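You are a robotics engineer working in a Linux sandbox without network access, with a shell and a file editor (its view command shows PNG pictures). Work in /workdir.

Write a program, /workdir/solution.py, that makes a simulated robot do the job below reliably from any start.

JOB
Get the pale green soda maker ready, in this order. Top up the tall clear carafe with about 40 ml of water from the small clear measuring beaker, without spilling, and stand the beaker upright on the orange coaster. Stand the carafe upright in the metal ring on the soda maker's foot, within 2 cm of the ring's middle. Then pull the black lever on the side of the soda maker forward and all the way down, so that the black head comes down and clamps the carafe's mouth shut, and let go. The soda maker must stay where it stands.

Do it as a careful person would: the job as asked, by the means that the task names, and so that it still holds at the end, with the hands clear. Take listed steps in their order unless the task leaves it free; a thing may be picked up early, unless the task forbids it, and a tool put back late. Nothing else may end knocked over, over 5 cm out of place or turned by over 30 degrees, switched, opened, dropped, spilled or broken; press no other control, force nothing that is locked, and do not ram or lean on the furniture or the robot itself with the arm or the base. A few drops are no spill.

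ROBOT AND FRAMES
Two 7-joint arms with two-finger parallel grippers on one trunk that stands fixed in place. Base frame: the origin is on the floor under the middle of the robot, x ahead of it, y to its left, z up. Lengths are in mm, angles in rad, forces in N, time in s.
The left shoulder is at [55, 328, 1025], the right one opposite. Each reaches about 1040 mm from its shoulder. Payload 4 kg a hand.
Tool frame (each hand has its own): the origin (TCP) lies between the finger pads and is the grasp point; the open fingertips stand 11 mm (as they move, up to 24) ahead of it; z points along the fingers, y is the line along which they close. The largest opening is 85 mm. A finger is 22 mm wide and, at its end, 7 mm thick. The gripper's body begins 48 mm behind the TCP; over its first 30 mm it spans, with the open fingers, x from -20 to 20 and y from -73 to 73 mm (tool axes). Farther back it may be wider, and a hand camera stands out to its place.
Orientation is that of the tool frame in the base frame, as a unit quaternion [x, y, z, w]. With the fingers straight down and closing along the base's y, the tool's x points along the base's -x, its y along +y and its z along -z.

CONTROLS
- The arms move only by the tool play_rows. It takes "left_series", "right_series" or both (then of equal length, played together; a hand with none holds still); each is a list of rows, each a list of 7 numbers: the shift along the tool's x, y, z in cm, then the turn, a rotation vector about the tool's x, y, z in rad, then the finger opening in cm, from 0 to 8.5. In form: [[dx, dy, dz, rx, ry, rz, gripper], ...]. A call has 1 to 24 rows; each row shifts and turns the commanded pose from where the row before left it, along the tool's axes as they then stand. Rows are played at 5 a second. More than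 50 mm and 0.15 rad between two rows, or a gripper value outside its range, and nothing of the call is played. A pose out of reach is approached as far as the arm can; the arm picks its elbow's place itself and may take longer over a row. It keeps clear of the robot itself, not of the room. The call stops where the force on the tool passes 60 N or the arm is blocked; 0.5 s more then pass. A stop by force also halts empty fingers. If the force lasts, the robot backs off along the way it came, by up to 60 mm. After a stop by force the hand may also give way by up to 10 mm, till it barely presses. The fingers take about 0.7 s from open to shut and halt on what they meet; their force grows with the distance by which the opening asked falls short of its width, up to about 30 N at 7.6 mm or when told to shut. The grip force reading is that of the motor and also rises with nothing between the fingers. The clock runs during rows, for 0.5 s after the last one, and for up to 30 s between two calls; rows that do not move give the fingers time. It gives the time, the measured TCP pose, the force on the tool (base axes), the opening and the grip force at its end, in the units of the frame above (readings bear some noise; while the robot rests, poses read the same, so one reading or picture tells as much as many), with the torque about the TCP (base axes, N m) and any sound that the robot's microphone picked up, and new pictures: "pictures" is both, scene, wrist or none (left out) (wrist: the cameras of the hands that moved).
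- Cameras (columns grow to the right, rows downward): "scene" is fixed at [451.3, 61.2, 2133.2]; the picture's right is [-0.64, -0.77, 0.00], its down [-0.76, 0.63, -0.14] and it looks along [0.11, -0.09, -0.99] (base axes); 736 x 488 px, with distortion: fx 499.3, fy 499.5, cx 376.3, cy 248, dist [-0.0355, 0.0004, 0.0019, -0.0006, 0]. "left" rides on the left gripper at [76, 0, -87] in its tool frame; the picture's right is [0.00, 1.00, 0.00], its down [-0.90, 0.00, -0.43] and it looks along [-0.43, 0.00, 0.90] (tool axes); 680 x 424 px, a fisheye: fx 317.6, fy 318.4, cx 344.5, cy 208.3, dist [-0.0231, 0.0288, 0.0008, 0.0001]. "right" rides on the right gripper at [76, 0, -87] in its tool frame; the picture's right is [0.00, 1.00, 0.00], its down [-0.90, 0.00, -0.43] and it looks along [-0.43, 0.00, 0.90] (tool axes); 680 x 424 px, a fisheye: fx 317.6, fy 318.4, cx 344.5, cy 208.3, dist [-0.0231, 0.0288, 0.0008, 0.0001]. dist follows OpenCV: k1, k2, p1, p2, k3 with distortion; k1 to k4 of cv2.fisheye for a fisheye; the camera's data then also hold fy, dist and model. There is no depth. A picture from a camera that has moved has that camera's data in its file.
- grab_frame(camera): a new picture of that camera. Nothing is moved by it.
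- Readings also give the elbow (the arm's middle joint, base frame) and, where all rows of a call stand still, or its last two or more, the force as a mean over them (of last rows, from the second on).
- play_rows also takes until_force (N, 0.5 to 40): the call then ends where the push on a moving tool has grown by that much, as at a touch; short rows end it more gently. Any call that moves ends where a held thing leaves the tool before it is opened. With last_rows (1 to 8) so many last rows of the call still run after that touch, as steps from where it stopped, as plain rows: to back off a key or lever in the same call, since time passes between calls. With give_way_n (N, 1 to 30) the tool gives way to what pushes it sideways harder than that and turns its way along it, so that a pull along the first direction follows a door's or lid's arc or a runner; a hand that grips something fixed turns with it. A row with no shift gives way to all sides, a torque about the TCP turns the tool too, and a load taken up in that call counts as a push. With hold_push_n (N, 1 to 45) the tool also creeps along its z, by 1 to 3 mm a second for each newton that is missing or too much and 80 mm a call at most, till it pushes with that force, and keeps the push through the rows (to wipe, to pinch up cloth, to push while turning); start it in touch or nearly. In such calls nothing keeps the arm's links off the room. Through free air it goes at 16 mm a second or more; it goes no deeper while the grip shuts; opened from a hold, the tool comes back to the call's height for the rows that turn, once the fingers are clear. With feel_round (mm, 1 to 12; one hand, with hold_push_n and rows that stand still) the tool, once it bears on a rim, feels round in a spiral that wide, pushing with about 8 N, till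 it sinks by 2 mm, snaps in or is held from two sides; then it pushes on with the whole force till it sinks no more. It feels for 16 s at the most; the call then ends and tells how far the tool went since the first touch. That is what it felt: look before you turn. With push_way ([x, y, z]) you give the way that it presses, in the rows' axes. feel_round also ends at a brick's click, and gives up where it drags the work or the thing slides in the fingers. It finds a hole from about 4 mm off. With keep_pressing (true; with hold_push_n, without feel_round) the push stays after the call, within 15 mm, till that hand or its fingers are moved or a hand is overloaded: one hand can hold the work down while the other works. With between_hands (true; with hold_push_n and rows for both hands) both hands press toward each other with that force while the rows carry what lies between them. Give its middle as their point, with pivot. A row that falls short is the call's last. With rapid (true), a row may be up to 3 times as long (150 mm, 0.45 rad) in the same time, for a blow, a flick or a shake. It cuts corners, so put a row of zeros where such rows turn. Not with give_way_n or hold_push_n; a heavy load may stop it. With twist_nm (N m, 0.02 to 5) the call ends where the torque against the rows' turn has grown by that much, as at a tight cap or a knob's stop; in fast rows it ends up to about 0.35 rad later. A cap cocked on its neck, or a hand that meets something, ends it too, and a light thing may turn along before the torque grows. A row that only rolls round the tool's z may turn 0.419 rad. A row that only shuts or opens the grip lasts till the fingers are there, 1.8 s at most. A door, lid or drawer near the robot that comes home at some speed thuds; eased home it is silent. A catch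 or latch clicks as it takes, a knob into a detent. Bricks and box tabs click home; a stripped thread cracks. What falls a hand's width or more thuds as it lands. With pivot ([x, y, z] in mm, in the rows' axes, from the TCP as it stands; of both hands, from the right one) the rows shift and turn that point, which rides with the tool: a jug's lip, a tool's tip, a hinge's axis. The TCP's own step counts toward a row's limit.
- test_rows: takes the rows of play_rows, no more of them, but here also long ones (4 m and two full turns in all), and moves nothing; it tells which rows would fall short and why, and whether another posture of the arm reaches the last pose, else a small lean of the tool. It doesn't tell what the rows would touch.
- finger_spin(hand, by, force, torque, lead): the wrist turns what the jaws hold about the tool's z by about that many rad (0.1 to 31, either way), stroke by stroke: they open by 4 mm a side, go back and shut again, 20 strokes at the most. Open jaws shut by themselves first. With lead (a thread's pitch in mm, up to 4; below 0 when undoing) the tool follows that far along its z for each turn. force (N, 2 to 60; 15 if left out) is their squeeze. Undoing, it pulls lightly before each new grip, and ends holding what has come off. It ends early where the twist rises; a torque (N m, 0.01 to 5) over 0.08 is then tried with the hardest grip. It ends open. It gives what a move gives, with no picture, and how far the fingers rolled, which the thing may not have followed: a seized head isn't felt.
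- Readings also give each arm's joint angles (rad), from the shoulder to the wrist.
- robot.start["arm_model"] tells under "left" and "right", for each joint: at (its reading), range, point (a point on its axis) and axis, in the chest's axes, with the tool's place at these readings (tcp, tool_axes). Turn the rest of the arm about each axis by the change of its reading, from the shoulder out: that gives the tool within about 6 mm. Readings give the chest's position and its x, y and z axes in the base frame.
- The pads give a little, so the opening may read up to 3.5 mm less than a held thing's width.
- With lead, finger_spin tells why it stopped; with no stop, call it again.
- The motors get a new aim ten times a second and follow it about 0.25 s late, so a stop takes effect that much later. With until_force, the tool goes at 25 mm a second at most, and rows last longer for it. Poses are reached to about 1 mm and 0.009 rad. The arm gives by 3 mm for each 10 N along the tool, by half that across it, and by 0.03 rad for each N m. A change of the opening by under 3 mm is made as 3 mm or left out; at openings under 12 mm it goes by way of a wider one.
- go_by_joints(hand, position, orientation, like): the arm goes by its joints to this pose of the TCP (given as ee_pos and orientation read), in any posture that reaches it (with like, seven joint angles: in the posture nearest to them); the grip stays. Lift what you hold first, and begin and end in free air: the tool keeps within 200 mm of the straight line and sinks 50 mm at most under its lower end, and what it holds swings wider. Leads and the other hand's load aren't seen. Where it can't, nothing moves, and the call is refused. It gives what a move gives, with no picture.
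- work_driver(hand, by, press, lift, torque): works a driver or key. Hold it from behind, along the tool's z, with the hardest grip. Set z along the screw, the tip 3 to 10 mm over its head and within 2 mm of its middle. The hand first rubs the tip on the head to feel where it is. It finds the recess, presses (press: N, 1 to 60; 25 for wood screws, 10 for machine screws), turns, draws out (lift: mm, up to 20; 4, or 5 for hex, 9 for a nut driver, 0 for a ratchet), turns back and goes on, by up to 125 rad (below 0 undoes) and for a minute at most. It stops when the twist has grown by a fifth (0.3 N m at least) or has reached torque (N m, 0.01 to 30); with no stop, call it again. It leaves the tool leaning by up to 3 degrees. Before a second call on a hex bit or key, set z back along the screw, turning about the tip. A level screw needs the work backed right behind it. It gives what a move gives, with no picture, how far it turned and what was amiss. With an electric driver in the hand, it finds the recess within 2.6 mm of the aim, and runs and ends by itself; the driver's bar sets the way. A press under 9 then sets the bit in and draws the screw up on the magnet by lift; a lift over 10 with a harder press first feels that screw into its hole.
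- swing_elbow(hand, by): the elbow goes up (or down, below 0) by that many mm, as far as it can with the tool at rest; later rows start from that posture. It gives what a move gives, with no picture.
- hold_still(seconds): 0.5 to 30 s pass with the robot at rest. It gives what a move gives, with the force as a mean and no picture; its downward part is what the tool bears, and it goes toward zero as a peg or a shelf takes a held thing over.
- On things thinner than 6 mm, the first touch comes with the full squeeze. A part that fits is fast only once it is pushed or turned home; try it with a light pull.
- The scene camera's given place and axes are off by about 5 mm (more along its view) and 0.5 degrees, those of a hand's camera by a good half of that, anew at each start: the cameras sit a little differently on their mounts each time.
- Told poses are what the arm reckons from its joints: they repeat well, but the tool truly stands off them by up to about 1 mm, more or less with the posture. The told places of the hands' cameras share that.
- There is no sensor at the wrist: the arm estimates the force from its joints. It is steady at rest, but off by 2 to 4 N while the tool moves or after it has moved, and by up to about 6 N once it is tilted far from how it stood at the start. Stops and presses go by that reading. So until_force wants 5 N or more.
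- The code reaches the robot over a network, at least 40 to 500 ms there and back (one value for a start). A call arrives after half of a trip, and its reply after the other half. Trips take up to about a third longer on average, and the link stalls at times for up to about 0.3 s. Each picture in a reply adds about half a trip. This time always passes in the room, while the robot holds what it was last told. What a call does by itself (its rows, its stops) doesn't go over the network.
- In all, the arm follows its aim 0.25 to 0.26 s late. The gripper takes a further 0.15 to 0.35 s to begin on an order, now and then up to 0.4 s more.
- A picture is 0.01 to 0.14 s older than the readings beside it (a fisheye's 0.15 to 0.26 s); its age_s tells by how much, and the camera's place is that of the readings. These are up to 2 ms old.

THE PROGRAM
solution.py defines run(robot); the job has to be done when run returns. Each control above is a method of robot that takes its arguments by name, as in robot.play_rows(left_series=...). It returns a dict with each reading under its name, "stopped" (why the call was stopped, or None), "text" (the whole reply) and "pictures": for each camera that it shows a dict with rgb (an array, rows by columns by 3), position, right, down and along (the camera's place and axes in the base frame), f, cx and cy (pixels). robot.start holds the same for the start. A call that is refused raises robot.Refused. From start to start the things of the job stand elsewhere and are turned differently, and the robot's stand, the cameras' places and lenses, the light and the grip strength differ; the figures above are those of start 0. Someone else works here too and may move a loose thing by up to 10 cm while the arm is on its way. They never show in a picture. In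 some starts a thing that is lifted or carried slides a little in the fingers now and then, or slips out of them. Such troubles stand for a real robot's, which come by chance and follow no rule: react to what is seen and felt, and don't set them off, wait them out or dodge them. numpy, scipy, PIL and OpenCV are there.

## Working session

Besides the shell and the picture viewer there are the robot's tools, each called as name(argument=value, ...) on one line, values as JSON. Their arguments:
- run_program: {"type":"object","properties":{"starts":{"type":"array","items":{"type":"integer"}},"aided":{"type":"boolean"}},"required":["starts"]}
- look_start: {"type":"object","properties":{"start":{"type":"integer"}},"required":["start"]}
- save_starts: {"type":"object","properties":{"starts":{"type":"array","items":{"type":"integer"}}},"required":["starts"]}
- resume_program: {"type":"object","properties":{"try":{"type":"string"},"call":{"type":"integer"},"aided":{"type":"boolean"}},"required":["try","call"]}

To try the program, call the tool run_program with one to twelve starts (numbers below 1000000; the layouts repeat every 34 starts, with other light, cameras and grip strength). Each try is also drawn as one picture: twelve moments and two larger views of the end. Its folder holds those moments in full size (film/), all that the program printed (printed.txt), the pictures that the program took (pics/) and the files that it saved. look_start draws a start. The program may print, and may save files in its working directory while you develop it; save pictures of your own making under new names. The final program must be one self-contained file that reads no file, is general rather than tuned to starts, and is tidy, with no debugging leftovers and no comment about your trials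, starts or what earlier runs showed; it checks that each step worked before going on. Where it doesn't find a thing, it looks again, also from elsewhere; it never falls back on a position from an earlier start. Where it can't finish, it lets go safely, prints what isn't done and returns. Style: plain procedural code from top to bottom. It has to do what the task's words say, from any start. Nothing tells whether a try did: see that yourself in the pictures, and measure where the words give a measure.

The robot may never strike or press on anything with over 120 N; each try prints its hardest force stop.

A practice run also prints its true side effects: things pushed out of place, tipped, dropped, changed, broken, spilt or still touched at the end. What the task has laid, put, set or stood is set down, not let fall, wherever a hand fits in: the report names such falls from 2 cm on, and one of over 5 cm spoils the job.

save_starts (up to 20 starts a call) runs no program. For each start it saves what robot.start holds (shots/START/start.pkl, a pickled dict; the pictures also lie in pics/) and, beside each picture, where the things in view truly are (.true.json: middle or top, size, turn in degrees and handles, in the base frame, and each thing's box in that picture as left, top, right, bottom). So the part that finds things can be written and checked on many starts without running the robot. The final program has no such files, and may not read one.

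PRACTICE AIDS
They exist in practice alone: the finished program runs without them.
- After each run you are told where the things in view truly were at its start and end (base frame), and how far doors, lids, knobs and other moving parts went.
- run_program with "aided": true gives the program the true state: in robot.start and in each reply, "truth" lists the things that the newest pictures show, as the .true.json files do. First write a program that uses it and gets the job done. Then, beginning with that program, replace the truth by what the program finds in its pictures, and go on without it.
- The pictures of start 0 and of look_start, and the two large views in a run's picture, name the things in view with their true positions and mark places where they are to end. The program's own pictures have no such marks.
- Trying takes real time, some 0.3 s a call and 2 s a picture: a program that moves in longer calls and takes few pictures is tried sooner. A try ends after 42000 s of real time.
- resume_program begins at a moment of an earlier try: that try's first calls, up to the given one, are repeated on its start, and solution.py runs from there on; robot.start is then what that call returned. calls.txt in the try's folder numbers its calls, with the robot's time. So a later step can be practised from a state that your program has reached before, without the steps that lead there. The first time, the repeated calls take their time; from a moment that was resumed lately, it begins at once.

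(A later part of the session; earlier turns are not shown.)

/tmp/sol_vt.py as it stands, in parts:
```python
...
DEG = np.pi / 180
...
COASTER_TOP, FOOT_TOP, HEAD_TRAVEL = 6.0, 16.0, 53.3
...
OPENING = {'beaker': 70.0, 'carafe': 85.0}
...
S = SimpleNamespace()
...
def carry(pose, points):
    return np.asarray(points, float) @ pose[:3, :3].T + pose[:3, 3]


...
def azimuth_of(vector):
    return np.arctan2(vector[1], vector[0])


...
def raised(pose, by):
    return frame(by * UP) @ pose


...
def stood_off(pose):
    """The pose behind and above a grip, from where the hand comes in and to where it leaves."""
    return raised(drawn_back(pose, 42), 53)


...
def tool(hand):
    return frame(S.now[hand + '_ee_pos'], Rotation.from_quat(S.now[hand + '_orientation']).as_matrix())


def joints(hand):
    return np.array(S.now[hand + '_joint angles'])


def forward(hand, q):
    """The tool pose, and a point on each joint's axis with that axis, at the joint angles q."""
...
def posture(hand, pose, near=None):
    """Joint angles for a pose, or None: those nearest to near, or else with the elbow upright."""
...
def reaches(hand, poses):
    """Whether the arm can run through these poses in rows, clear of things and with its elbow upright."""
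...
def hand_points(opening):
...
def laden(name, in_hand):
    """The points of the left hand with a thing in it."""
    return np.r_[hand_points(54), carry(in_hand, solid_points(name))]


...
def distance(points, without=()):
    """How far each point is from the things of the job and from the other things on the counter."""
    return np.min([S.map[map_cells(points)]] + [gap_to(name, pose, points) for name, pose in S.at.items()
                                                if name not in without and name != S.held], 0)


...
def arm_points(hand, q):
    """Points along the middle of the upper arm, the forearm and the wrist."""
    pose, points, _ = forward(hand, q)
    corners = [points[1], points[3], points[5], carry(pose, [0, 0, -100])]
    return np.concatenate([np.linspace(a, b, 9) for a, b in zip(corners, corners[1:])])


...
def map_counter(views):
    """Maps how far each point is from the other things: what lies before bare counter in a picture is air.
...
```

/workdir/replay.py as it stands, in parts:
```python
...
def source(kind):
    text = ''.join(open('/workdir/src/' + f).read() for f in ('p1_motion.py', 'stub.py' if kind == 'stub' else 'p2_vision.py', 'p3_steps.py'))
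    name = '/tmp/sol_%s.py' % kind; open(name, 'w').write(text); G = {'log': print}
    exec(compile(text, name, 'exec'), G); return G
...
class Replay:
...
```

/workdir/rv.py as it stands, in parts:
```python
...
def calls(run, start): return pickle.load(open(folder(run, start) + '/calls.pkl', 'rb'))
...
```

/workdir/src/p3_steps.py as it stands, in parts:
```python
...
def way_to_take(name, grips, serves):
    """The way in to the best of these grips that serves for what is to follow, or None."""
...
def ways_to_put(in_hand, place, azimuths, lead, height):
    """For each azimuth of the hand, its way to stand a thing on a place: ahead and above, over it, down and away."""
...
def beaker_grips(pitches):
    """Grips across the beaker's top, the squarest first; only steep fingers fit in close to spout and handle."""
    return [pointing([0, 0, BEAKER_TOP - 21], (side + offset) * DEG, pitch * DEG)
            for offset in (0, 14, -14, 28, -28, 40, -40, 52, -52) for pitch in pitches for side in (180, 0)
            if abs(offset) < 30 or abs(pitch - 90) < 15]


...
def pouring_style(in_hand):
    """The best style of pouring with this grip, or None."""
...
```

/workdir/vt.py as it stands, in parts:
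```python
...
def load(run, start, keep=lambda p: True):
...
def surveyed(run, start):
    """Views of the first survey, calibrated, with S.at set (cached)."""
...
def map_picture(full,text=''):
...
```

View /workdir/runs/016_start23/film.png

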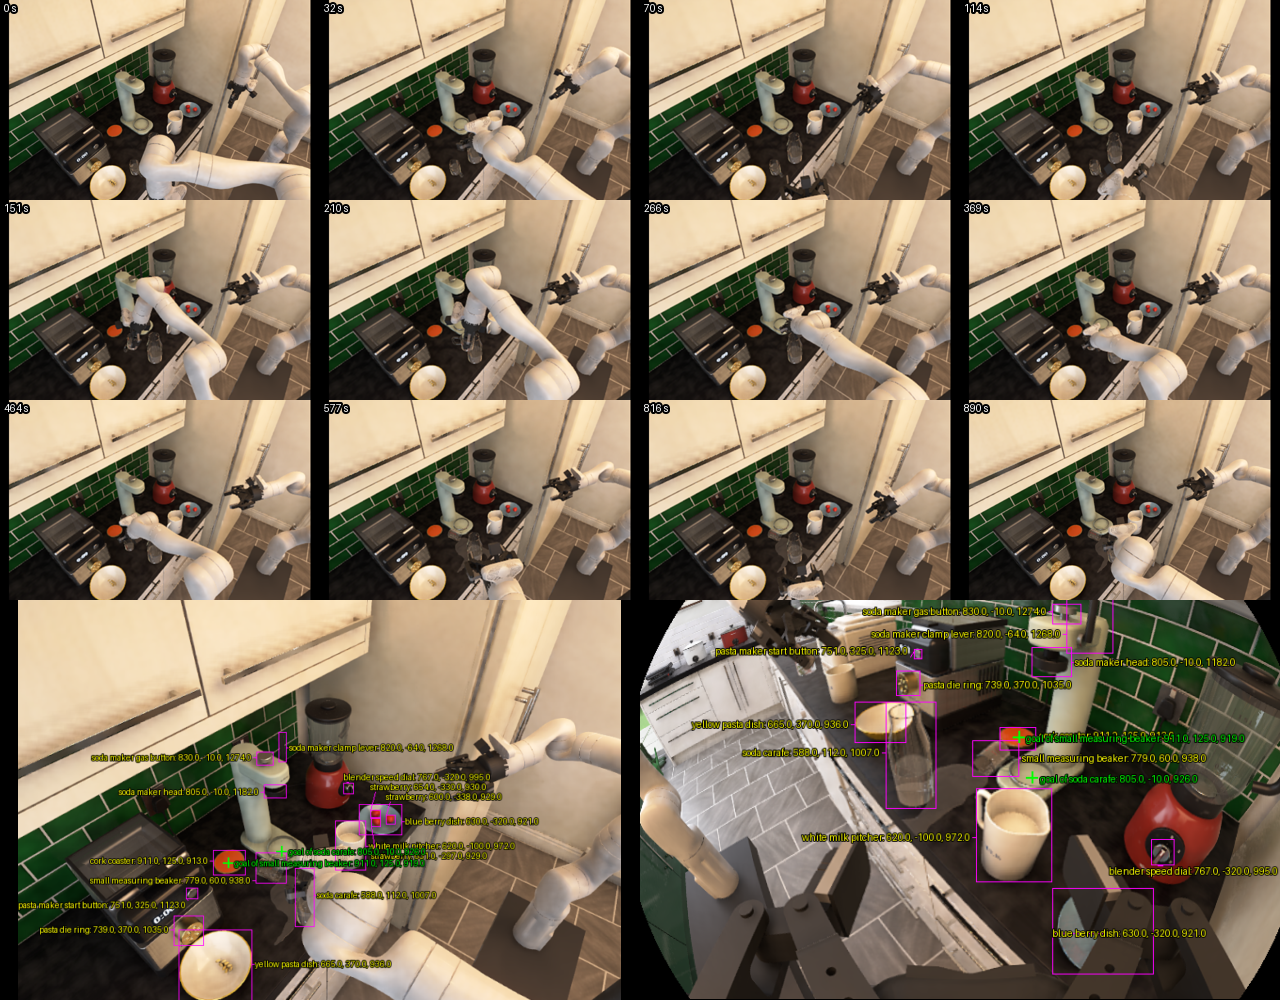

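```bash
cd /workdir && grep -E '^(14[5-9]|15[0-9]|19[2-7]) ' runs/016_start23/log.txt | cut -c1-175; echo; grep -n -B14 -A3 'slipped out' runs/016_start16/log.txt | cut -c1-175; cat slips.py; grep -c . runs/010_start12/log.txt; for d in runs/010_start12 runs/010_start18 runs/014_start0 runs/014_start23; do echo $d; grep -B3 -m1 'left the tool' $d/log.txt | cut -c1-150; done
```

```text
145 t367.4 beaker_to_coaster>take_beaker>take>set_fingers>play  l [727.2, 149.8, 959.4] q[0.3, 0.6, -0.0, 1.5, 0.0, 0.3, -0.0] F[0.3, 3.2, 0.4] gap 51.5
146 t369.2 beaker_to_coaster>take_beaker>take>slide>play  l [726.7, 150.0, 984.7] q[0.3, 0.6, -0.0, 1.5, 0.0, 0.4, -0.0] F[3.0, 3.6, -2.6] gap 51.5
148 t-1.0 beaker_to_coaster>take_beaker>take>look left
149 t375.7 beaker_to_coaster>travel>hop  l [853.9, 125.8, 1040.1] q[0.3, 0.9, 0.0, 0.7, 0.2, 0.9, -0.4] F[-0.5, 3.4, -0.1] gap 51.2
151 t-1.0 beaker_to_coaster>stand_on>check_things>look left
152 t-1.0 beaker_to_coaster>stand_on>check_things>look right
153 t383.0 back_off>slide>play  l [822.9, 125.4, 1149.3] q[0.4, 0.8, 0.0, 0.5, 0.2, 1.2, -0.3] F[-0.3, 3.0, -2.4] gap 51.2
154 t385.3 back_off>travel>hop  l [741.2, 146.8, 1175.3] q[0.3, 0.6, 0.0, 0.8, 0.2, 1.2, -0.4] F[-1.8, 4.3, -0.8] gap 51.2
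155 t387.2 back_off>travel>hop  l [679.0, 196.4, 1193.7] q[0.3, 0.4, 0.0, 1.1, 0.2, 1.1, -0.3] F[1.9, 1.5, -2.7] gap 51.2
156 t389.2 back_off>travel>hop  l [616.4, 264.3, 1190.7] q[0.2, 0.2, 0.0, 1.4, 0.1, 1.0, -0.2] F[0.1, 2.8, 0.4] gap 51.2
157 t391.5 back_off>travel>hop  l [539.4, 331.1, 1119.8] q[0.0, -0.0, 0.0, 1.8, -0.0, 0.7, 0.0] F[1.8, 3.5, -2.0] gap 51.2
158 t396.1 survey>hop  r [280.2, -172.9, 1099.7] q[-0.1, -0.3, -0.1, 2.1, -0.6, 1.3, 0.7] F[-1.3, -0.1, 0.1] gap 85.1
159 t399.6 survey>hop  r [278.5, -266.5, 1029.9] q[0.3, -0.2, -0.1, 2.1, 0.1, 1.2, -0.1] F[-2.4, 0.8, 0.5] gap 85.1
192 t478.8 beaker_to_coaster>take_beaker>take>set_fingers>play  l [746.3, 150.8, 959.3] q[0.2, 0.6, -0.0, 1.5, -0.1, 0.4, 0.1] F[0.4, 3.5, -0.9] gap 51.5
193 t480.7 beaker_to_coaster>take_beaker>take>slide>play  l [745.8, 150.7, 983.9] q[0.2, 0.6, -0.0, 1.4, -0.1, 0.4, 0.1] F[-1.4, 3.4, -1.4] gap 51.5
195 t-1.0 beaker_to_coaster>take_beaker>take>look left
196 t486.6 beaker_to_coaster>travel>hop  l [843.2, 126.3, 1032.0] q[0.3, 0.8, 0.0, 0.8, 0.2, 0.8, -0.3] F[1.8, 2.4, 0.1] gap 12.8
197 t489.3 back_off>slide>play  l [843.5, 127.5, 1142.3] q[0.3, 0.9, 0.0, 0.4, 0.2, 1.3, -0.3] F[1.1, 2.8, 0.1] gap 0.0

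203-172 t-1.0 beaker_to_coaster>take_beaker>take>check_things>look right
204-   ## check maker [802, -60, 910] score 0.69 err [-2.8, 0.2, 0.0] yaw -1  
205-   ## check coaster [826, 111, 910] score 1.55 err [-2.0, -0.8, 0.0] yaw 0  
206-   ## check carafe [630, 52, 910] score 0.85 err [-0.4, -1.1, 0.0] yaw 0  
207-   ## check beaker* [588, 173, 910] score 0.54 err [-1.0, -0.1, 0.0] yaw -1  
208-173 t395.0 beaker_to_coaster>take_beaker>take>slide>play  l [551.4, 171.0, 1023.1] q[0.7, 0.3, 0.0, 2.3, -1.1, -0.7, 0.6] F[3.4, 1.6, -1.5] gap 70.0
209-174 t398.6 beaker_to_coaster>take_beaker>take>slide>play  l [588.2, 173.2, 958.3] q[0.6, 0.5, 0.0, 2.3, -0.8, -0.8, 0.3] F[1.8, 0.7, -1.7] gap 70.0
210-175 t400.7 beaker_to_coaster>take_beaker>take>set_fingers>play  l [588.2, 173.2, 958.3] q[0.6, 0.5, 0.0, 2.3, -0.8, -0.8, 0.3] F[1.5, 0.5, -2.0] gap 50.8
211-176 t402.1 beaker_to_coaster>take_beaker>take>slide>play  l [588.8, 173.1, 983.3] q[0.6, 0.4, 0.0, 2.3, -0.9, -0.7, 0.4] F[2.9, 1.5, -2.8] gap 50.8
212-178 t-1.0 beaker_to_coaster>take_beaker>take>look left
213-   ## held beaker [589, 173, 934] score 0.61 err [-1.6, -0.5, 0.4] yaw -0 slip [0.4, 0.2, -0.2] [0.1, 0.3, -0.2] 
214-179 t408.8 beaker_to_coaster>travel>hop  l [593.4, 178.4, 1018.6] q[0.6, 0.3, 0.1, 2.2, -1.0, -0.7, 0.6] F[2.0, 1.3, 0.0] gap 22.0
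215-   STOP stopped (left hand): the held thing left the tool; the commanded pose is now the measured one
216-   >> stopped (left hand): the held thing left the tool; the commanded pose is now the measured one
217:   ## TROUBLE the beaker slipped out of the fingers
218-180 t411.0 back_off>slide>play  l [593.0, 178.4, 1125.4] q[0.7, 0.1, 0.1, 2.0, -1.6, -0.5, 1.3] F[3.3, 0.5, -1.3] gap 0.0
219-181 t412.8 back_off>set_fingers>play  l [593.1, 178.4, 1125.2] q[0.7, 0.1, 0.1, 2.0, -1.6, -0.5, 1.3] F[3.2, 0.5, -1.3] gap 85.1
220-182 t419.3 survey>hop  l [400.2, 141.4, 1224.3] q[0.2, -0.5, -0.4, 2.2, 0.4, 0.4, -0.7] F[2.8, 0.3, -1.3] gap 85.1
import re,sys,ast,numpy as np
for a in sys.argv[1:]:
    run,start=a.split('_'); L=open(f'/workdir/runs/{int(run):03d}_start{start}/log.txt').read().split('\n'); ctx=[];t=0;out=[];n=0
    for l in L:
        m=re.match(r'(\d+) t([\d.]+) (\S+)',l)
        if m and ' l [' in l:
            t=float(m[2]); w=[x for x in m[3].split('>') if x in('pour','travel','lift','lower','gauge','take','back_off')]; ctx+=w[-1:]; gap=l.split()[-1]
        m=re.search(r'## held (\w+).*score ([\d.]+).*slip (\[.*?\]) (\[.*?\])',l)
        if m:
            n+=1; s,r=ast.literal_eval(m[3]),ast.literal_eval(m[4])
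            if abs(r[1])>2 or abs(s[2])>2.5 or abs(s[0])>4: out.append('%.0f %s%s x%.0f z%.0f r%.0f'%(t,m[1][0],'P' if 'pour' in ctx else '',s[0],s[2],r[1]))
            ctx=[]
    print(a,n,'checks:','; '.join(out))
77
runs/010_start12
64 t-1.0 beaker_to_coaster>take_beaker>take>check_grip>look left
grip beaker off [ 0.7 -0.2 -0.3] tilt 0
65 t162.1 beaker_to_coaster>travel>hop  l [554.9, -46.2, 1010.2] q[0.9, 0.5, 0.1, 1.5, 0.7, 0.8, -1.3] F[0.7, 1.2, 2.4] gap 25.9
   STOP stopped (left hand): the held thing left the tool; the commanded pose is now the measured one
runs/010_start18
grip carafe off [  2.   -3.6 -20. ] tilt 0
84 t191.0 carafe_to_ring>slide>play  l [500.3, 110.0, 1131.9] q[-0.2, 0.3, -0.0, 2.2, 1.5, -1.3, -0.6] F[0.4, -1.4, -4.1] gap 55.6
85 t192.8 carafe_to_ring>travel>hop  l [544.3, 92.3, 1157.5] q[-0.1, 0.3, -0.1, 2.1, 1.3, -1.1, -0.7] F[0.6, -3.5, 0.2] gap 34.0
   STOP stopped (left hand): the held thing left the tool; the commanded pose is now the measured one
runs/014_start0
   ## survey carafe [468, 43, 910] score 0.69 err [-0.8, 1.3, 0.0] yaw 0  0.69 0.34 0.31 0.29
943 t2186.9 top_up>lift>slide>play  l [536.1, 331.2, 1207.8] q[0.1, -0.1, 0.1, 1.6, 0.0, 1.0, -0.0] F[1.8, 1.5, -1.8] gap 49.3
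944 t2191.2 top_up>gauge>travel>hop  l [482.2, 225.3, 1246.4] q[0.7, 0.1, 0.0, 1.3, 0.6, 1.5, -1.2] F[1.1, 0.9, -0.3] gap 20.5
   STOP stopped (left hand): the held thing left the tool; the commanded pose is now the measured one
runs/014_start23
383 t980.5 top_up>gauge>travel>hop  r [409.4, -133.6, 1099.0] q[-0.1, -0.3, -0.3, 2.2, -0.6, 0.5, 0.6] F[1.4, 1.6, -1.6] gap 85.1
384 t984.5 top_up>gauge>travel>hop  r [495.7, -44.9, 1076.4] q[0.8, 0.1, -0.0, 2.2, -1.5, -0.4, 1.4] F[0.0, 1.6, -1.6] gap 85.1
385 t987.4 top_up>gauge>travel>hop  r [504.5, -21.7, 1094.9] q[0.9, 0.2, 0.0, 2.2, -1.0, -0.7, 0.9] F[-1.9, 3.2, 0.3] gap 85.1
   STOP stopped (left hand): the held thing left the tool; the commanded pose is now the measured one
```

```bash
cd /workdir && export OMP_NUM_THREADS=1 OPENBLAS_NUM_THREADS=1 && cat >> vt.py <<'EOF'
def state(run, start, n):
    """S as it was after call n (map from the first survey)."""
    f='/tmp/map_%d_%d.pkl'%(run,start); V=surveyed(run,start)
    if not os.path.exists(f): map_counter(V); pickle.dump((S.map,S.counter_places,S.front),open(f,'wb'))
    S.map,S.counter_places,S.front=pickle.load(open(f,'rb')); C=rv.calls(run,start); S.now={}
    for c in C[:n+1]: S.now.update(c['reply'])
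    c=C[n+1]; S.at,S.held,S.in_hand=dict(c['at']),c['held'],c['in_hand']; S.aim={h:tool(h) for h in('left','right')}; S.doubted=set()
    return C
EOF
cat > t_x.py <<'EOF'
from vt import *
C=state(16,23,152)
for ih in (C[149]['in_hand'],S.in_hand):
    g=np.linalg.inv(ih); print('pitch',np.arcsin(-g[2,2])/DEG)
    body = np.r_[laden('beaker', ih), hand_points(OPENING['beaker'])]
    for aside in (0,-11,11):
        ways=ways_to_put(ih, S.at['coaster'][:3, 3] + [0, aside, COASTER_TOP], (0, -8, 8, -16, 16), 55, 75)
        print(aside,[ '%s %s'%([int(distance(carry(p,body),['coaster','beaker']).min()) for p in w], reaches('left',w)) for w in ways])
    print([None if posture('left',p) is None else posture('left',p)[3].round(2) for p in ways[0]])
EOF
python t_x.py; grep -E '## (held|LEVEL|POUR|TROUBLE|search)|STOP|>>|set_fingers.* l |put_aside.* l ' runs/016_start7/log.txt | cut -c1-165 | head -30
```

```text
pitch 51.96742703875781
0 ['[41, 21, 21, 26] True', '[53, 22, 22, 34] True', '[29, 18, 18, 20] False', '[39, 26, 26, 40] True', '[14, 11, 14, 14] False']
-11 ['[33, 10, 10, 16] True', '[45, 11, 11, 24] True', '[18, 7, 7, 9] False', '[52, 16, 16, 33] True', '[5, 0, 3, 3] False']
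11 ['[50, 31, 31, 36] True', '[49, 33, 33, 43] True', '[38, 28, 28, 31] False', '[29, 30, 30, 30] True', '[25, 21, 24, 24] False']
[np.float64(0.74), np.float64(0.42), np.float64(0.51), np.float64(0.46)]
pitch 55.75661650480748
0 ['[40, 21, 21, 25] False', '[52, 22, 22, 32] False', '[29, 18, 18, 20] False', '[40, 26, 26, 39] False', '[17, 8, 12, 14] False']
-11 ['[32, 10, 10, 15] False', '[44, 11, 11, 22] False', '[20, 7, 7, 9] False', '[49, 15, 15, 30] False', '[8, 1, 1, 4] False']
11 ['[49, 31, 31, 36] False', '[49, 33, 33, 42] False', '[38, 29, 29, 31] False', '[29, 29, 29, 29] False', '[27, 18, 22, 24] False']
[np.float64(0.58), None, np.float64(0.23), None]
31 t99.0 top_up>take_beaker>take>set_fingers>play  l [397.0, 293.3, 1234.0] q[-0.9, -0.3, 0.0, 2.1, -1.2, 1.5, 1.9] F[1.0, 1.1, 1.2] gap 70.4
37 t115.7 top_up>take_beaker>take>set_fingers>play  l [514.5, 122.8, 1145.8] q[0.8, 0.1, -0.0, 2.4, -1.0, -1.0, 0.5] F[1.1, 0.6, 1.9] gap 85.2
   ## search beaker [649, 324, 910] score 0.39 err [38.1, 88.3, 0.0] yaw -98  0.39 0.34 0.30 0.30
43 t124.0 top_up>take_beaker>take>set_fingers>play  l [555.9, 117.9, 1086.4] q[0.8, 0.4, -0.0, 2.4, -0.8, -1.1, 0.3] F[0.6, -0.2, 1.0] gap 56.8
   ## held carafe [557, 117, 935] score 0.74 err [1.9, -0.8, -0.3] yaw 0 slip [0.4, 0.6, 0.1] [-0.0, 0.5, -0.3] 
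47 t147.9 top_up>take_beaker>put_aside>travel>hop  l [508.4, 114.2, 1145.8] q[0.9, 0.1, -0.1, 2.4, -1.0, -1.0, 0.6] F[0.8, 0.6, -3.7] gap 56.8
   ## search beaker [489, 278, 910] score 0.26 err [-121.7, 42.0, 0.0] yaw -151  0.26 0.25 0.22 0.21
   ## held carafe [510, 115, 969] score 0.68 err [1.6, 0.8, -0.3] yaw 0 slip [-0.0, -0.5, 0.2] [0.0, 0.0, 0.2] 
51 t153.5 top_up>take_beaker>put_aside>slide>play  l [549.7, 109.9, 1111.3] q[0.8, 0.3, -0.0, 2.4, -0.9, -1.0, 0.4] F[-0.4, -0.3, -2.5] gap 55.2
52 t154.7 top_up>take_beaker>put_aside>lower>slide>play  l [549.6, 109.6, 1098.4] q[0.8, 0.3, -0.0, 2.4, -0.8, -1.1, 0.3] F[0.8, 0.8, -3.0] gap 55.2
53 t156.6 top_up>take_beaker>put_aside>lower>slide>play  l [548.9, 111.0, 1089.3] q[0.8, 0.3, 0.0, 2.4, -0.8, -1.1, 0.3] F[1.4, 0.2, -2.1] gap 55.2
   STOP stopped in row 6 (left hand): the force on the tool changed by as much as was asked; the commanded pose now li
54 t158.2 top_up>take_beaker>put_aside>let_go>set_fingers>play  l [549.7, 110.4, 1089.3] q[0.8, 0.3, 0.0, 2.4, -0.8, -1.1, 0.3] F[1.2, 0.6, 0.7] gap 85.2
55 t160.2 top_up>take_beaker>put_aside>let_go>slide>play  l [507.7, 113.8, 1148.6] q[0.9, 0.1, -0.0, 2.4, -1.0, -1.0, 0.6] F[1.4, 1.0, 0.5] gap 85.2
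   ## search beaker [609, 238, 910] score 0.33 err [-1.9, 2.3, 0.0] yaw 9  0.33 0.29 0.28 0.27
59 t164.0 top_up>take_beaker>take>set_fingers>play  l [508.1, 114.0, 1148.2] q[0.9, 0.1, -0.0, 2.4, -1.0, -1.0, 0.6] F[1.4, 1.1, 0.5] gap 70.4
   ## TROUBLE there is no clear way for the hand
61 t192.9 back_off>set_fingers>play  l [508.1, 113.7, 1258.3] q[0.9, -0.1, -0.0, 2.1, -1.4, -0.8, 1.1] F[-0.4, 0.2, 0.7] gap 85.2
92 t272.5 top_up>take_beaker>take>set_fingers>play  l [374.7, 314.0, 1236.3] q[-1.0, -0.2, 0.1, 2.1, -1.2, 1.7, 2.0] F[0.7, 2.4, -0.2] gap 70.4
   ## TROUBLE there is no clear way for the hand
94 t284.8 back_off>set_fingers>play  l [374.8, 313.3, 1346.4] q[-1.0, -0.3, 0.1, 1.8, -1.2, 1.8, 1.6] F[-0.5, 2.4, -0.3] gap 85.2
123 t361.5 top_up>take_beaker>take>set_fingers>play  l [399.5, 263.3, 1232.1] q[-0.6, -0.4, 0.1, 2.2, -1.2, 1.3, 1.7] F[0.8, 1.8, 1.0] gap 70.4
   ## TROUBLE there is no clear way for the hand
125 t379.4 back_off>set_fingers>play  l [399.6, 263.1, 1342.0] q[-0.6, -0.4, 0.1, 1.8, -1.1, 1.4, 1.4] F[0.4, 0.9, -0.1] gap 85.2
156 t459.4 top_up>take_beaker>take>set_fingers>play  l [415.1, 317.2, 1234.3] q[-0.9, -0.1, -0.0, 2.0, -1.2, 1.6, 1.9] F[1.2, 0.7, -0.1] gap 70.4
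   ## TROUBLE there is no clear way for the hand
158 t471.9 back_off>set_fingers>play  l [415.1, 316.8, 1343.5] q[-0.9, -0.2, 0.0, 1.7, -1.2, 1.7, 1.6] F[1.2, 2.3, 0.7] gap 85.2
190 t558.6 top_up>take_beaker>take>set_fingers>play  l [367.9, 288.3, 1235.8] q[-1.0, -0.4, 0.1, 2.2, -1.2, 1.6, 1.9] F[0.6, 2.1, 0.7] gap 70.4
   ## TROUBLE there is no clear way for the hand
192 t571.8 back_off>set_fingers>play  l [367.4, 288.5, 1345.4] q[-0.9, -0.4, 0.1, 1.9, -1.2, 1.7, 1.5] F[1.3, 1.5, 0.6] gap 85.2
```

```bash
cd /workdir && export OMP_NUM_THREADS=1 OPENBLAS_NUM_THREADS=1 && cat > t_x.py <<'EOF'
from vt import *
C=state(16,7,92)
grips=beaker_grips([90, 78, 102]); name='beaker'
ways = [[stood_off(S.at[name] @ grip), S.at[name] @ grip, raised(S.at[name] @ grip, 40)] for grip in grips]
print({n:p[:2,3].round() for n,p in S.at.items()})
for k,(g,w) in enumerate(zip(grips,ways)):
    r=[int(distance(carry(p,hand_points(70)),[name]).min()) for p in w]
    if min(r)>0: print(k,'az %.0f p %.0f'%(azimuth_of(g[:3,0]+g[:3,2])/DEG,np.arcsin(-g[2,2].clip(-1,1))/DEG),r,reaches('left',w),posture('left',w[0]).round(2), pouring_style(np.linalg.inv(g)))
way=way_to_take('beaker',grips,lambda ih: pouring_style(ih) is not None); goal=way[0]; end=posture('left',goal); print(goal.round(2),end.round(2),joints('left').round(2))
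body=hand_points(70)
for q in np.linspace(joints('left'),end,12):
    p=forward('left',q)[0]; P=carry(p,body); d=distance(P); print(p[:3,3].round(),int(d.min()),P[d.argmin()].round(),body[d.argmin()].round(),int(distance(arm_points('left',q)[:18]).min()-55))
EOF
python t_x.py
```

```text
{'maker': array([756.,  -9.]), 'coaster': array([832., 150.]), 'carafe': array([549., 112.]), 'beaker': array([613., 238.])}Traceback (most recent call last):
  File "/workdir/t_x.py", line 9, in <module>
    way=way_to_take('beaker',grips,lambda ih: pouring_style(ih) is not None); goal=way[0]; end=posture('left',goal); print(goal.round(2),end.round(2),joints('left').round(2))
                                                                                   ~~~^^^
TypeError: 'NoneType' object is not subscriptable
```

```bash
cd /workdir && export OMP_NUM_THREADS=1 OPENBLAS_NUM_THREADS=1 && grep -E '## survey' runs/016_start7/log.txt | head -8 | cut -c1-120; cat > t_x.py <<'EOF'
from vt import *
C=state(16,7,92)
grips=beaker_grips([90, 78, 102]); name='beaker'
ways = [[stood_off(S.at[name] @ grip), S.at[name] @ grip, raised(S.at[name] @ grip, 40)] for grip in grips]
print(azimuth_of(S.at['beaker'][:3,0])/DEG)
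for k,(g,w) in enumerate(zip(grips,ways)):
    r=[int(distance(carry(p,hand_points(70)),[name]).min()) for p in w]
    P=carry(w[1],hand_points(70)); d=distance(P,[name])
    if min(r)>-8: print(k,'az %.0f p %.0f'%(azimuth_of(g[:3,0]+g[:3,2])/DEG,np.arcsin(-g[2,2].clip(-1,1))/DEG),r,P[d.argmin()].round(),reaches('left',w),posture('left',w[0]).round(2), pouring_style(np.linalg.inv(g)))
full=S.map<0; cv2.imwrite('v/a.png',map_picture(full))
EOF
python t_x.py
```

```text
   ## survey maker [754, -8, 910] score 1.05 err [-1.0, 2.0, 0.0] yaw 0  1.05 0.29 0.20 0.18
   ## survey coaster [831, 151, 910] score 1.34 err [1.1, 1.9, 0.0] yaw 0  1.34 0.35 0.00 0.00
   ## survey carafe [556, 119, 910] score 0.72 err [1.2, 1.0, 0.0] yaw 0  0.72 0.36 0.26 0.26
   ## survey beaker [614, 238, 910] score 0.43 err [2.9, 2.6, 0.0] yaw -0  0.43 0.27 0.21 0.20
   ## survey maker [756, -9, 910] score 1.10 err [0.6, 0.7, 0.0] yaw -0  1.10 0.29 0.17 0.17
   ## survey coaster [832, 150, 910] score 1.50 err [1.6, 1.0, 0.0] yaw 0  1.50 0.40 0.00 0.00
   ## survey carafe [549, 112, 910] score 0.73 err [1.2, 0.6, 0.0] yaw 0  0.73 0.32 0.27 0.25
   ## survey beaker [613, 238, 910] score 0.45 err [2.4, 2.4, 0.0] yaw 1  0.45 0.26 0.25 0.25
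14.647200796848846
30 az -140 p 90 [-1, -5, -5] [588. 277. 990.] True [ 0.15  0.63 -0.02  0.95  0.01  1.56  2.01] (np.float64(2.7202466716026557), 22)
31 az 40 p 90 [-1, -5, -5] [588. 277. 990.] True [ 0.17  0.63  0.01  0.95 -0.01  1.56 -1.11] (np.float64(2.7202466716026557), 22)
33 az 40 p 78 [-1, -5, -5] [ 585.  268. 1010.] True [ 0.3   0.55  0.03  1.11  0.18  1.42 -1.25] None
42 az -128 p 90 [-1, -1, -1] [569. 276. 999.] True [ 0.15  0.63 -0.02  0.95  0.01  1.56  1.81] None
43 az 52 p 90 [-1, -1, -1] [569. 276. 999.] True [ 0.17  0.63  0.01  0.95 -0.01  1.56 -1.32] None
44 az -128 p 78 [-1, -5, -1] [ 575.  286. 1012.] True [ 0.03  0.69 -0.04  0.85 -0.17  1.67  1.91] None
45 az 52 p 78 [9, -1, -1] [ 590.  251. 1035.] True [ 0.31  0.59  0.03  1.04  0.19  1.49 -1.45] None
47 az 52 p 78 [-1, -5, -1] [ 575.  286. 1012.] True [ 0.04  0.69 -0.    0.86 -0.19  1.67 -1.21] None
48 az 128 p 90 [23, -5, 9] [642. 276. 940.] True [ 0.18  0.63  0.03  0.95 -0.02  1.56 -2.64] None
49 az -52 p 90 [21, -5, 9] [642. 276. 940.] True [ 0.16  0.63 -0.01  0.95  0.    1.56  0.49] None
50 az 128 p 78 [13, -1, 9] [639. 278. 940.] True [ 0.23  0.85  0.03  0.55  0.07  1.93 -2.67] None
53 az -52 p 78 [13, -1, 9] [634. 281. 968.] True [0.22 0.85 0.   0.55 0.09 1.93 0.46] None
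```

View /workdir/v/a.png

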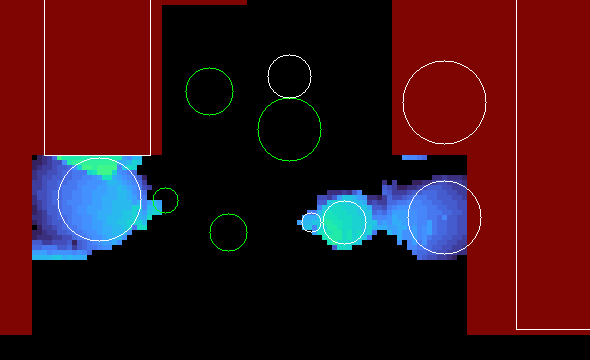

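```bash
cd /workdir && export OMP_NUM_THREADS=1 OPENBLAS_NUM_THREADS=1 && cat > t_x.py <<'EOF'
from vt import *
C=state(16,7,92)
grips=beaker_grips([90, 78, 102,60]); name='beaker'
way=way_to_take('beaker',grips,np.any); goal=way[0]; end=posture('left',goal); print(goal.round(2),end.round(2),joints('left').round(2))
body=hand_points(70); print([int(distance(carry(p,body),[name]).min()) for p in way],[int(distance(carry(p,body)).min()) for p in way])
for q in np.linspace(joints('left'),end,12):
    p=forward('left',q)[0]; P=carry(p,body); d=distance(P); print(p[:3,3].round(),int(d.min()),P[d.argmin()].round(),body[d.argmin()].round(),int(distance(arm_points('left',q)[:18]).min()-55))
EOF
python t_x.py
```

```text
Traceback (most recent call last):
  File "/workdir/t_x.py", line 4, in <module>
    way=way_to_take('beaker',grips,np.any); goal=way[0]; end=posture('left',goal); print(goal.round(2),end.round(2),joints('left').round(2))
                                                 ~~~^^^
TypeError: 'NoneType' object is not subscriptable
```

```bash
cd /workdir && cat replay.py
```

```text
"""Replays a recorded try through the present sources. replay.py RUN START [stub|dev]"""
import sys, os, traceback, numpy as np, rv
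def source(kind):
    text = ''.join(open('/workdir/src/' + f).read() for f in ('p1_motion.py', 'stub.py' if kind == 'stub' else 'p2_vision.py', 'p3_steps.py'))
    name = '/tmp/sol_%s.py' % kind; open(name, 'w').write(text); G = {'log': print}
    exec(compile(text, name, 'exec'), G); return G
class End(BaseException): pass
class Replay:
    class Refused(Exception): pass
    def __init__(s, run, start):
        s.calls, s.pics, s.k = rv.calls(run, start), rv.pictures(run, start), 0
        s.start = s.reply(0)
    def reply(s, k):
        return dict(s.calls[k]['reply'], pictures={p['cam']: rv.rgb(p) for p in s.pics if p['n'] == k})
    def __getattr__(s, method):
        def call(**args):
            s.k += 1
            if s.k >= len(s.calls) or s.calls[s.k]['method'] != method:
                s.next = method, args; raise End()
            return s.reply(s.k)
        return call
if __name__ == '__main__':
    G = source(sys.argv[3] if len(sys.argv) > 3 else 'dev'); r = Replay(int(sys.argv[1]), int(sys.argv[2]))
    if len(sys.argv) > 4: G['log'] = lambda *a: None
    try: G['run'](r)
    except End:
        print('ended at', r.k, [f.name for f in traceback.extract_tb(sys.exc_info()[2])])
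        m, a = r.next
        if 'like' in a: print(m, a['hand'], np.round(a['position']), np.round(a['like'], 2), 'from', G['tool'](a['hand'])[:3, 3], G['joints'](a['hand']))
```

```bash
cd /workdir && export OMP_NUM_THREADS=1 OPENBLAS_NUM_THREADS=1 && cp -r src src_016 && cat > t_x.py <<'EOF'
import replay, numpy as np, pickle, traceback, sys, resource
G=replay.source('dev'); G['log']=lambda *a:None; r=replay.Replay(16,7); old=G['route']
def route(hand,goal):
    try: return old(hand,goal)
    except G['Trouble']:
        S=G['S']; pickle.dump((S.map,S.counter_places,S.front),open('/tmp/map_16_7.pkl','wb')); pickle.dump(goal,open('/tmp/goal.pkl','wb')); print(r.k,[f.name for f in traceback.extract_stack()]); print('MB',resource.getrusage(0).ru_maxrss/1e3); raise SystemExit
G['route']=route; G['run'](r)
EOF
python t_x.py; cat > t_x2.py <<'EOF'
from vt import *
C=state(16,7,59); goal=pickle.load(open('/tmp/goal.pkl','rb')); name='beaker'
end=posture('left',goal); g=np.linalg.inv(S.at['beaker'])@goal; print('az %.0f p %.0f'%(azimuth_of(g[:3,0]+g[:3,2])/DEG,np.arcsin(-g[2,2].clip(-1,1))/DEG),end.round(2),joints('left').round(2))
body=hand_points(70)
for q in np.linspace(joints('left'),end,12):
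    p=forward('left',q)[0]; P=carry(p,body); d=distance(P); print(p[:3,3].round(),int(d.min()),P[d.argmin()].round(),body[d.argmin()].round(),int(distance(arm_points('left',q)[:18]).min()-55))
cv2.imwrite('v/a.png',map_picture(S.map<0))
EOF
python t_x2.py
```

```text
59 ['<module>', 'run', 'top_up', 'take_beaker', 'take', 'travel', 'route']
MB 918.612
az -19 p 8 [-2.13 -1.8  -0.08  2.38  1.03 -1.98 -2.6 ] [ 0.9   0.11 -0.02  2.38 -1.03 -1.03  0.56]
[ 508.  114. 1147.] 32 [ 528.  147. 1134.] [-11. -35.  19.] 118
[ 527.  233. 1274.] 147 [ 454.  191. 1216.] [-56.  18. -84.] 152
[ 480.  348. 1396.] 99 [ 445.  405. 1360.] [ 17. -68. -30.] 172
[ 376.  423. 1501.] 29 [ 361.  478. 1455.] [ 17. -68. -21.] 172
[ 244.  433. 1577.] 79 [ 276.  473. 1572.] [-11. -47.  19.] 130
[ 124.  370. 1618.] 185 [  90.  294. 1547.] [ -6.  70. -84.] 71
[  55.  252. 1618.] 79 [  40.  190. 1567.] [-17.  68. -40.] 4
[  61.  116. 1577.] -31 [  13.   84. 1520.] [ 17.  68. -40.] -86
[ 142.    7. 1500.] -21 [  24.   89. 1479.] [ 100.    5. -105.] -76
[ 272.  -36. 1395.] 83 [  99.   35. 1363.] [  75.   46. -168.] 24
[ 409.    3. 1273.] 119 [  67.  119. 1231.] [  22.   45. -360.] 99
[ 508.  114. 1146.] 31 [ 522.   78. 1133.] [-11.  35.  19.] 154
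```

```bash
cd /workdir && for s in 9 12 30; do echo == $s; sed -n '/carafe_to_ring>take>look/,$p' runs/016_start$s/log.txt | grep -E '## (held|MISS|TOUCH|LEVER|TROUBLE|search beaker|check (carafe|maker)\*)|centre_carafe.* l |clamp.*play.* r ' | sed -E 's/ q\[[^]]*\]//; s/carafe_to_ring>//' | cut -c1-135; done
```

```text
== 9
   ## held carafe [585, -12, 933] score 0.77 err [0.8, -4.6, 2.5] yaw 0 slip [-1.7, -0.3, -0.8] [-0.0, 0.9, -0.1] 
   ## check maker* [754, -60, 910] score 0.71 err [-1.1, 0.4, 0.0] yaw -1  
   ## held carafe [655, 16, 958] score 0.79 err [0.5, 0.3, 2.7] yaw 0 slip [0.1, -0.1, -0.3] [0.1, -0.3, 1.3] 
   ## check maker* [753, -60, 910] score 0.47 err [-2.3, 0.1, 0.0] yaw -1  
   ## search beaker [804, 67, 910] score 0.41 err [-56.8, -57.7, -6.0] yaw -10  0.41 0.34 0.33 0.32
   ## held carafe [754, -59, 953] score 0.60 err [-0.9, -0.6, 2.7] yaw 0 slip [0.5, -0.2, -0.6] [-0.0, -0.0, 0.0] 
   ## TOUCH 2.8
   ## check carafe* [753, -62, 926] score 0.56 err [-0.8, -2.8, 0.0] yaw 0  
   ## MISS 2.0
165 t375.4 centre_carafe>slide>play  l [753.2, -62.1, 1102.4] F[-0.6, 1.9, -1.4] gap 85.1
166 t377.5 centre_carafe>set_fingers>play  l [753.2, -62.3, 1102.7] F[-0.1, 0.1, -1.1] gap 55.7
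167 t379.0 centre_carafe>play  l [753.0, -60.1, 1103.3] F[-0.8, 0.0, -1.3] gap 55.0
168 t380.6 centre_carafe>set_fingers>play  l [753.1, -60.1, 1103.3] F[-1.6, 1.1, 0.1] gap 84.8
169 t382.7 centre_carafe>slide>play  l [719.0, -34.7, 1162.0] F[-1.7, -0.5, -0.2] gap 84.8
   ## check carafe* [755, -60, 926] score 0.57 err [-0.4, -2.9, 0.0] yaw 0  
   ## MISS 1.9
   ## LEVER 1.0
176 t390.2 clamp>set_fingers>play  r [595.4, -152.0, 1134.6] F[-0.3, 2.4, 2.6] gap 36.5
   ## check maker* [755, -61, 910] score 0.66 err [0.2, -0.5, 0.0] yaw -1  
   ## search beaker [877, 5, 910] score 0.31 err [16.6, -119.2, -6.0] yaw 156  0.31 0.27 0.25 0.24
185 t408.1 clamp>slide>play  r [764.1, -117.4, 1309.4] F[0.8, 2.0, 3.6] gap 36.5
186 t409.8 clamp>set_fingers>play  r [764.2, -115.5, 1309.6] F[-0.3, 3.5, 3.1] gap 13.4
187 t415.4 clamp>play  r [701.9, -116.5, 1274.3] F[5.2, 0.2, 9.5] gap 14.1
188 t417.8 clamp>play  r [690.9, -116.6, 1251.3] F[-0.5, 1.0, 9.0] gap 13.4
189 t421.9 clamp>play  r [688.8, -116.7, 1240.2] F[0.6, 2.5, 5.2] gap 13.4
190 t423.4 clamp>set_fingers>play  r [688.8, -116.6, 1240.1] F[0.3, 2.5, 4.9] gap 25.9
191 t426.4 clamp>slide>play  r [599.3, -115.2, 1195.8] F[1.1, 1.5, 4.1] gap 25.9
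   ## check maker* [754, -63, 910] score 0.51 err [0.2, -1.5, 0.0] yaw -1  
   ## search beaker [877, 5, 910] score 0.28 err [16.2, -119.6, -6.0] yaw 156  0.28 0.25 0.21 0.20
   ## LEVER 84.0
== 12
   ## held carafe [546, 88, 932] score 0.62 err [6.9, -1.3, 3.0] yaw 0 slip [-3.1, 0.2, -0.5] [0.0, 4.6, 0.1] 
   ## check maker* [755, -59, 910] score 0.85 err [0.2, 1.1, 0.0] yaw -0  
   ## search beaker [690, 144, 910] score 0.29 err [-67.8, 53.1, -6.0] yaw -134  0.29 0.26 0.25 0.25
   ## held carafe [656, 16, 958] score 0.64 err [1.2, 2.6, -0.1] yaw 0 slip [0.1, -0.3, 0.3] [0.1, -0.1, 0.9] 
   ## check maker* [754, -59, 910] score 0.64 err [-0.6, 0.9, 0.0] yaw -0  
   ## held carafe [757, -57, 953] score 0.46 err [1.7, 1.9, 1.3] yaw 0 slip [1.6, -0.5, -0.8] [0.0, 0.3, 0.6] 
   ## TOUCH 1.0
   ## check carafe* [752, -61, 926] score 0.63 err [-0.2, 0.5, 0.0] yaw 0  
   ## MISS 3.5
169 t402.8 centre_carafe>slide>play  l [752.2, -61.2, 1102.2] F[0.3, 0.1, -2.3] gap 85.3
170 t405.2 centre_carafe>set_fingers>play  l [751.8, -61.1, 1102.9] F[-0.8, -1.7, 0.5] gap 54.0
171 t407.7 centre_carafe>play  l [755.3, -58.1, 1102.7] F[0.7, 0.7, -0.1] gap 54.0
172 t410.3 centre_carafe>set_fingers>play  l [754.9, -58.2, 1102.2] F[0.6, -1.5, -0.7] gap 85.0
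173 t412.6 centre_carafe>slide>play  l [720.9, -33.6, 1160.9] F[0.0, -1.9, -2.2] gap 85.0
   ## check carafe* [755, -59, 926] score 0.69 err [-0.6, 0.7, 0.0] yaw 0  
   ## MISS 1.1
   ## LEVER 2.0
180 t421.3 clamp>set_fingers>play  r [595.5, -151.5, 1134.3] F[-0.1, -1.6, -0.2] gap 36.0
   ## check maker* [754, -59, 910] score 0.74 err [-1.4, 0.7, 0.0] yaw -0  
   ## search beaker [727, 75, 916] score 0.47 err [-31.0, -15.2, 0.0] yaw 52  0.47 0.40 0.36 0.32
189 t440.3 clamp>slide>play  r [762.2, -114.9, 1310.2] F[-0.9, -0.5, -1.0] gap 36.0
190 t442.1 clamp>set_fingers>play  r [762.2, -116.4, 1309.0] F[-1.0, -2.3, -1.5] gap 13.7
191 t447.8 clamp>play  r [700.4, -114.8, 1272.0] F[3.0, -1.6, 3.2] gap 13.7
192 t450.4 clamp>play  r [689.7, -114.6, 1248.6] F[-1.3, -2.9, 4.7] gap 14.0
193 t454.9 clamp>play  r [688.3, -114.3, 1240.3] F[-0.9, -1.2, -1.0] gap 14.0
194 t456.5 clamp>set_fingers>play  r [686.9, -114.4, 1239.3] F[-1.2, 0.2, -0.6] gap 25.9
195 t459.4 clamp>slide>play  r [595.9, -114.3, 1197.4] F[0.7, -0.2, -1.9] gap 25.9
   ## check maker* [753, -58, 910] score 0.58 err [0.5, 0.6, 0.0] yaw 0  
   ## search beaker [727, 75, 916] score 0.44 err [-30.9, -15.2, 0.0] yaw 52  0.44 0.39 0.34 0.32
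   ## LEVER 86.0
== 30
   ## held carafe [590, 10, 933] score 0.72 err [0.4, -1.2, -0.7] yaw 0 slip [-1.0, -0.3, 0.9] [-0.0, 0.4, -0.3] 
   ## check maker* [753, -60, 910] score 0.84 err [-1.8, 0.1, 0.0] yaw -0  
   ## held carafe [649, 13, 958] score 0.78 err [0.2, 0.5, -0.8] yaw 0 slip [0.6, -0.0, -0.5] [0.0, -0.3, 0.4] 
   ## check maker* [754, -60, 910] score 0.68 err [-1.2, 0.3, 0.0] yaw -0  
   ## held carafe [753, -60, 952] score 0.57 err [-0.2, 0.4, 0.2] yaw 0 slip [0.2, 0.2, -0.3] [0.0, -0.2, 0.1] 
   ## TOUCH -0.2
   ## check carafe* [753, -60, 926] score 0.82 err [-0.8, 0.6, 0.0] yaw 0  
   ## MISS 0.9
   ## LEVER 1.0
198 t413.6 clamp>set_fingers>play  r [592.2, -151.7, 1134.3] F[-0.7, 1.3, 3.1] gap 36.5
   ## check maker* [753, -59, 910] score 0.77 err [-2.1, 1.0, 0.0] yaw -1  
   ## search beaker [750, 85, 910] score 0.47 err [-46.1, -20.0, -6.0] yaw 0  0.47 0.34 0.28 0.28
   ## TROUBLE the beaker has been moved
   ## LEVER 0.0
238 t507.5 clamp>set_fingers>play  r [374.6, -207.6, 1235.9] F[0.2, 1.6, 2.4] gap 36.5
   ## check maker* [753, -59, 910] score 0.82 err [-1.9, 0.5, 0.0] yaw -1  
244 t522.3 clamp>slide>play  r [763.6, -115.6, 1309.5] F[-1.1, 2.7, 2.3] gap 36.5
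245 t524.0 clamp>set_fingers>play  r [763.4, -115.8, 1309.6] F[-1.2, 2.3, 2.3] gap 13.7
246 t529.5 clamp>play  r [700.3, -115.7, 1276.8] F[4.8, 2.9, 5.9] gap 13.7
247 t531.8 clamp>play  r [688.1, -115.4, 1255.7] F[0.8, 3.0, 6.8] gap 13.7
248 t536.6 clamp>play  r [684.2, -115.1, 1238.3] F[-1.4, 2.3, 0.6] gap 14.1
249 t538.0 clamp>set_fingers>play  r [685.1, -115.3, 1238.0] F[0.1, 3.5, 0.7] gap 25.8
250 t540.9 clamp>slide>play  r [595.8, -112.7, 1192.5] F[0.1, 1.6, 2.4] gap 25.8
   ## check maker* [752, -59, 910] score 0.65 err [-0.5, 0.5, 0.0] yaw -1  
   ## LEVER 85.0
```

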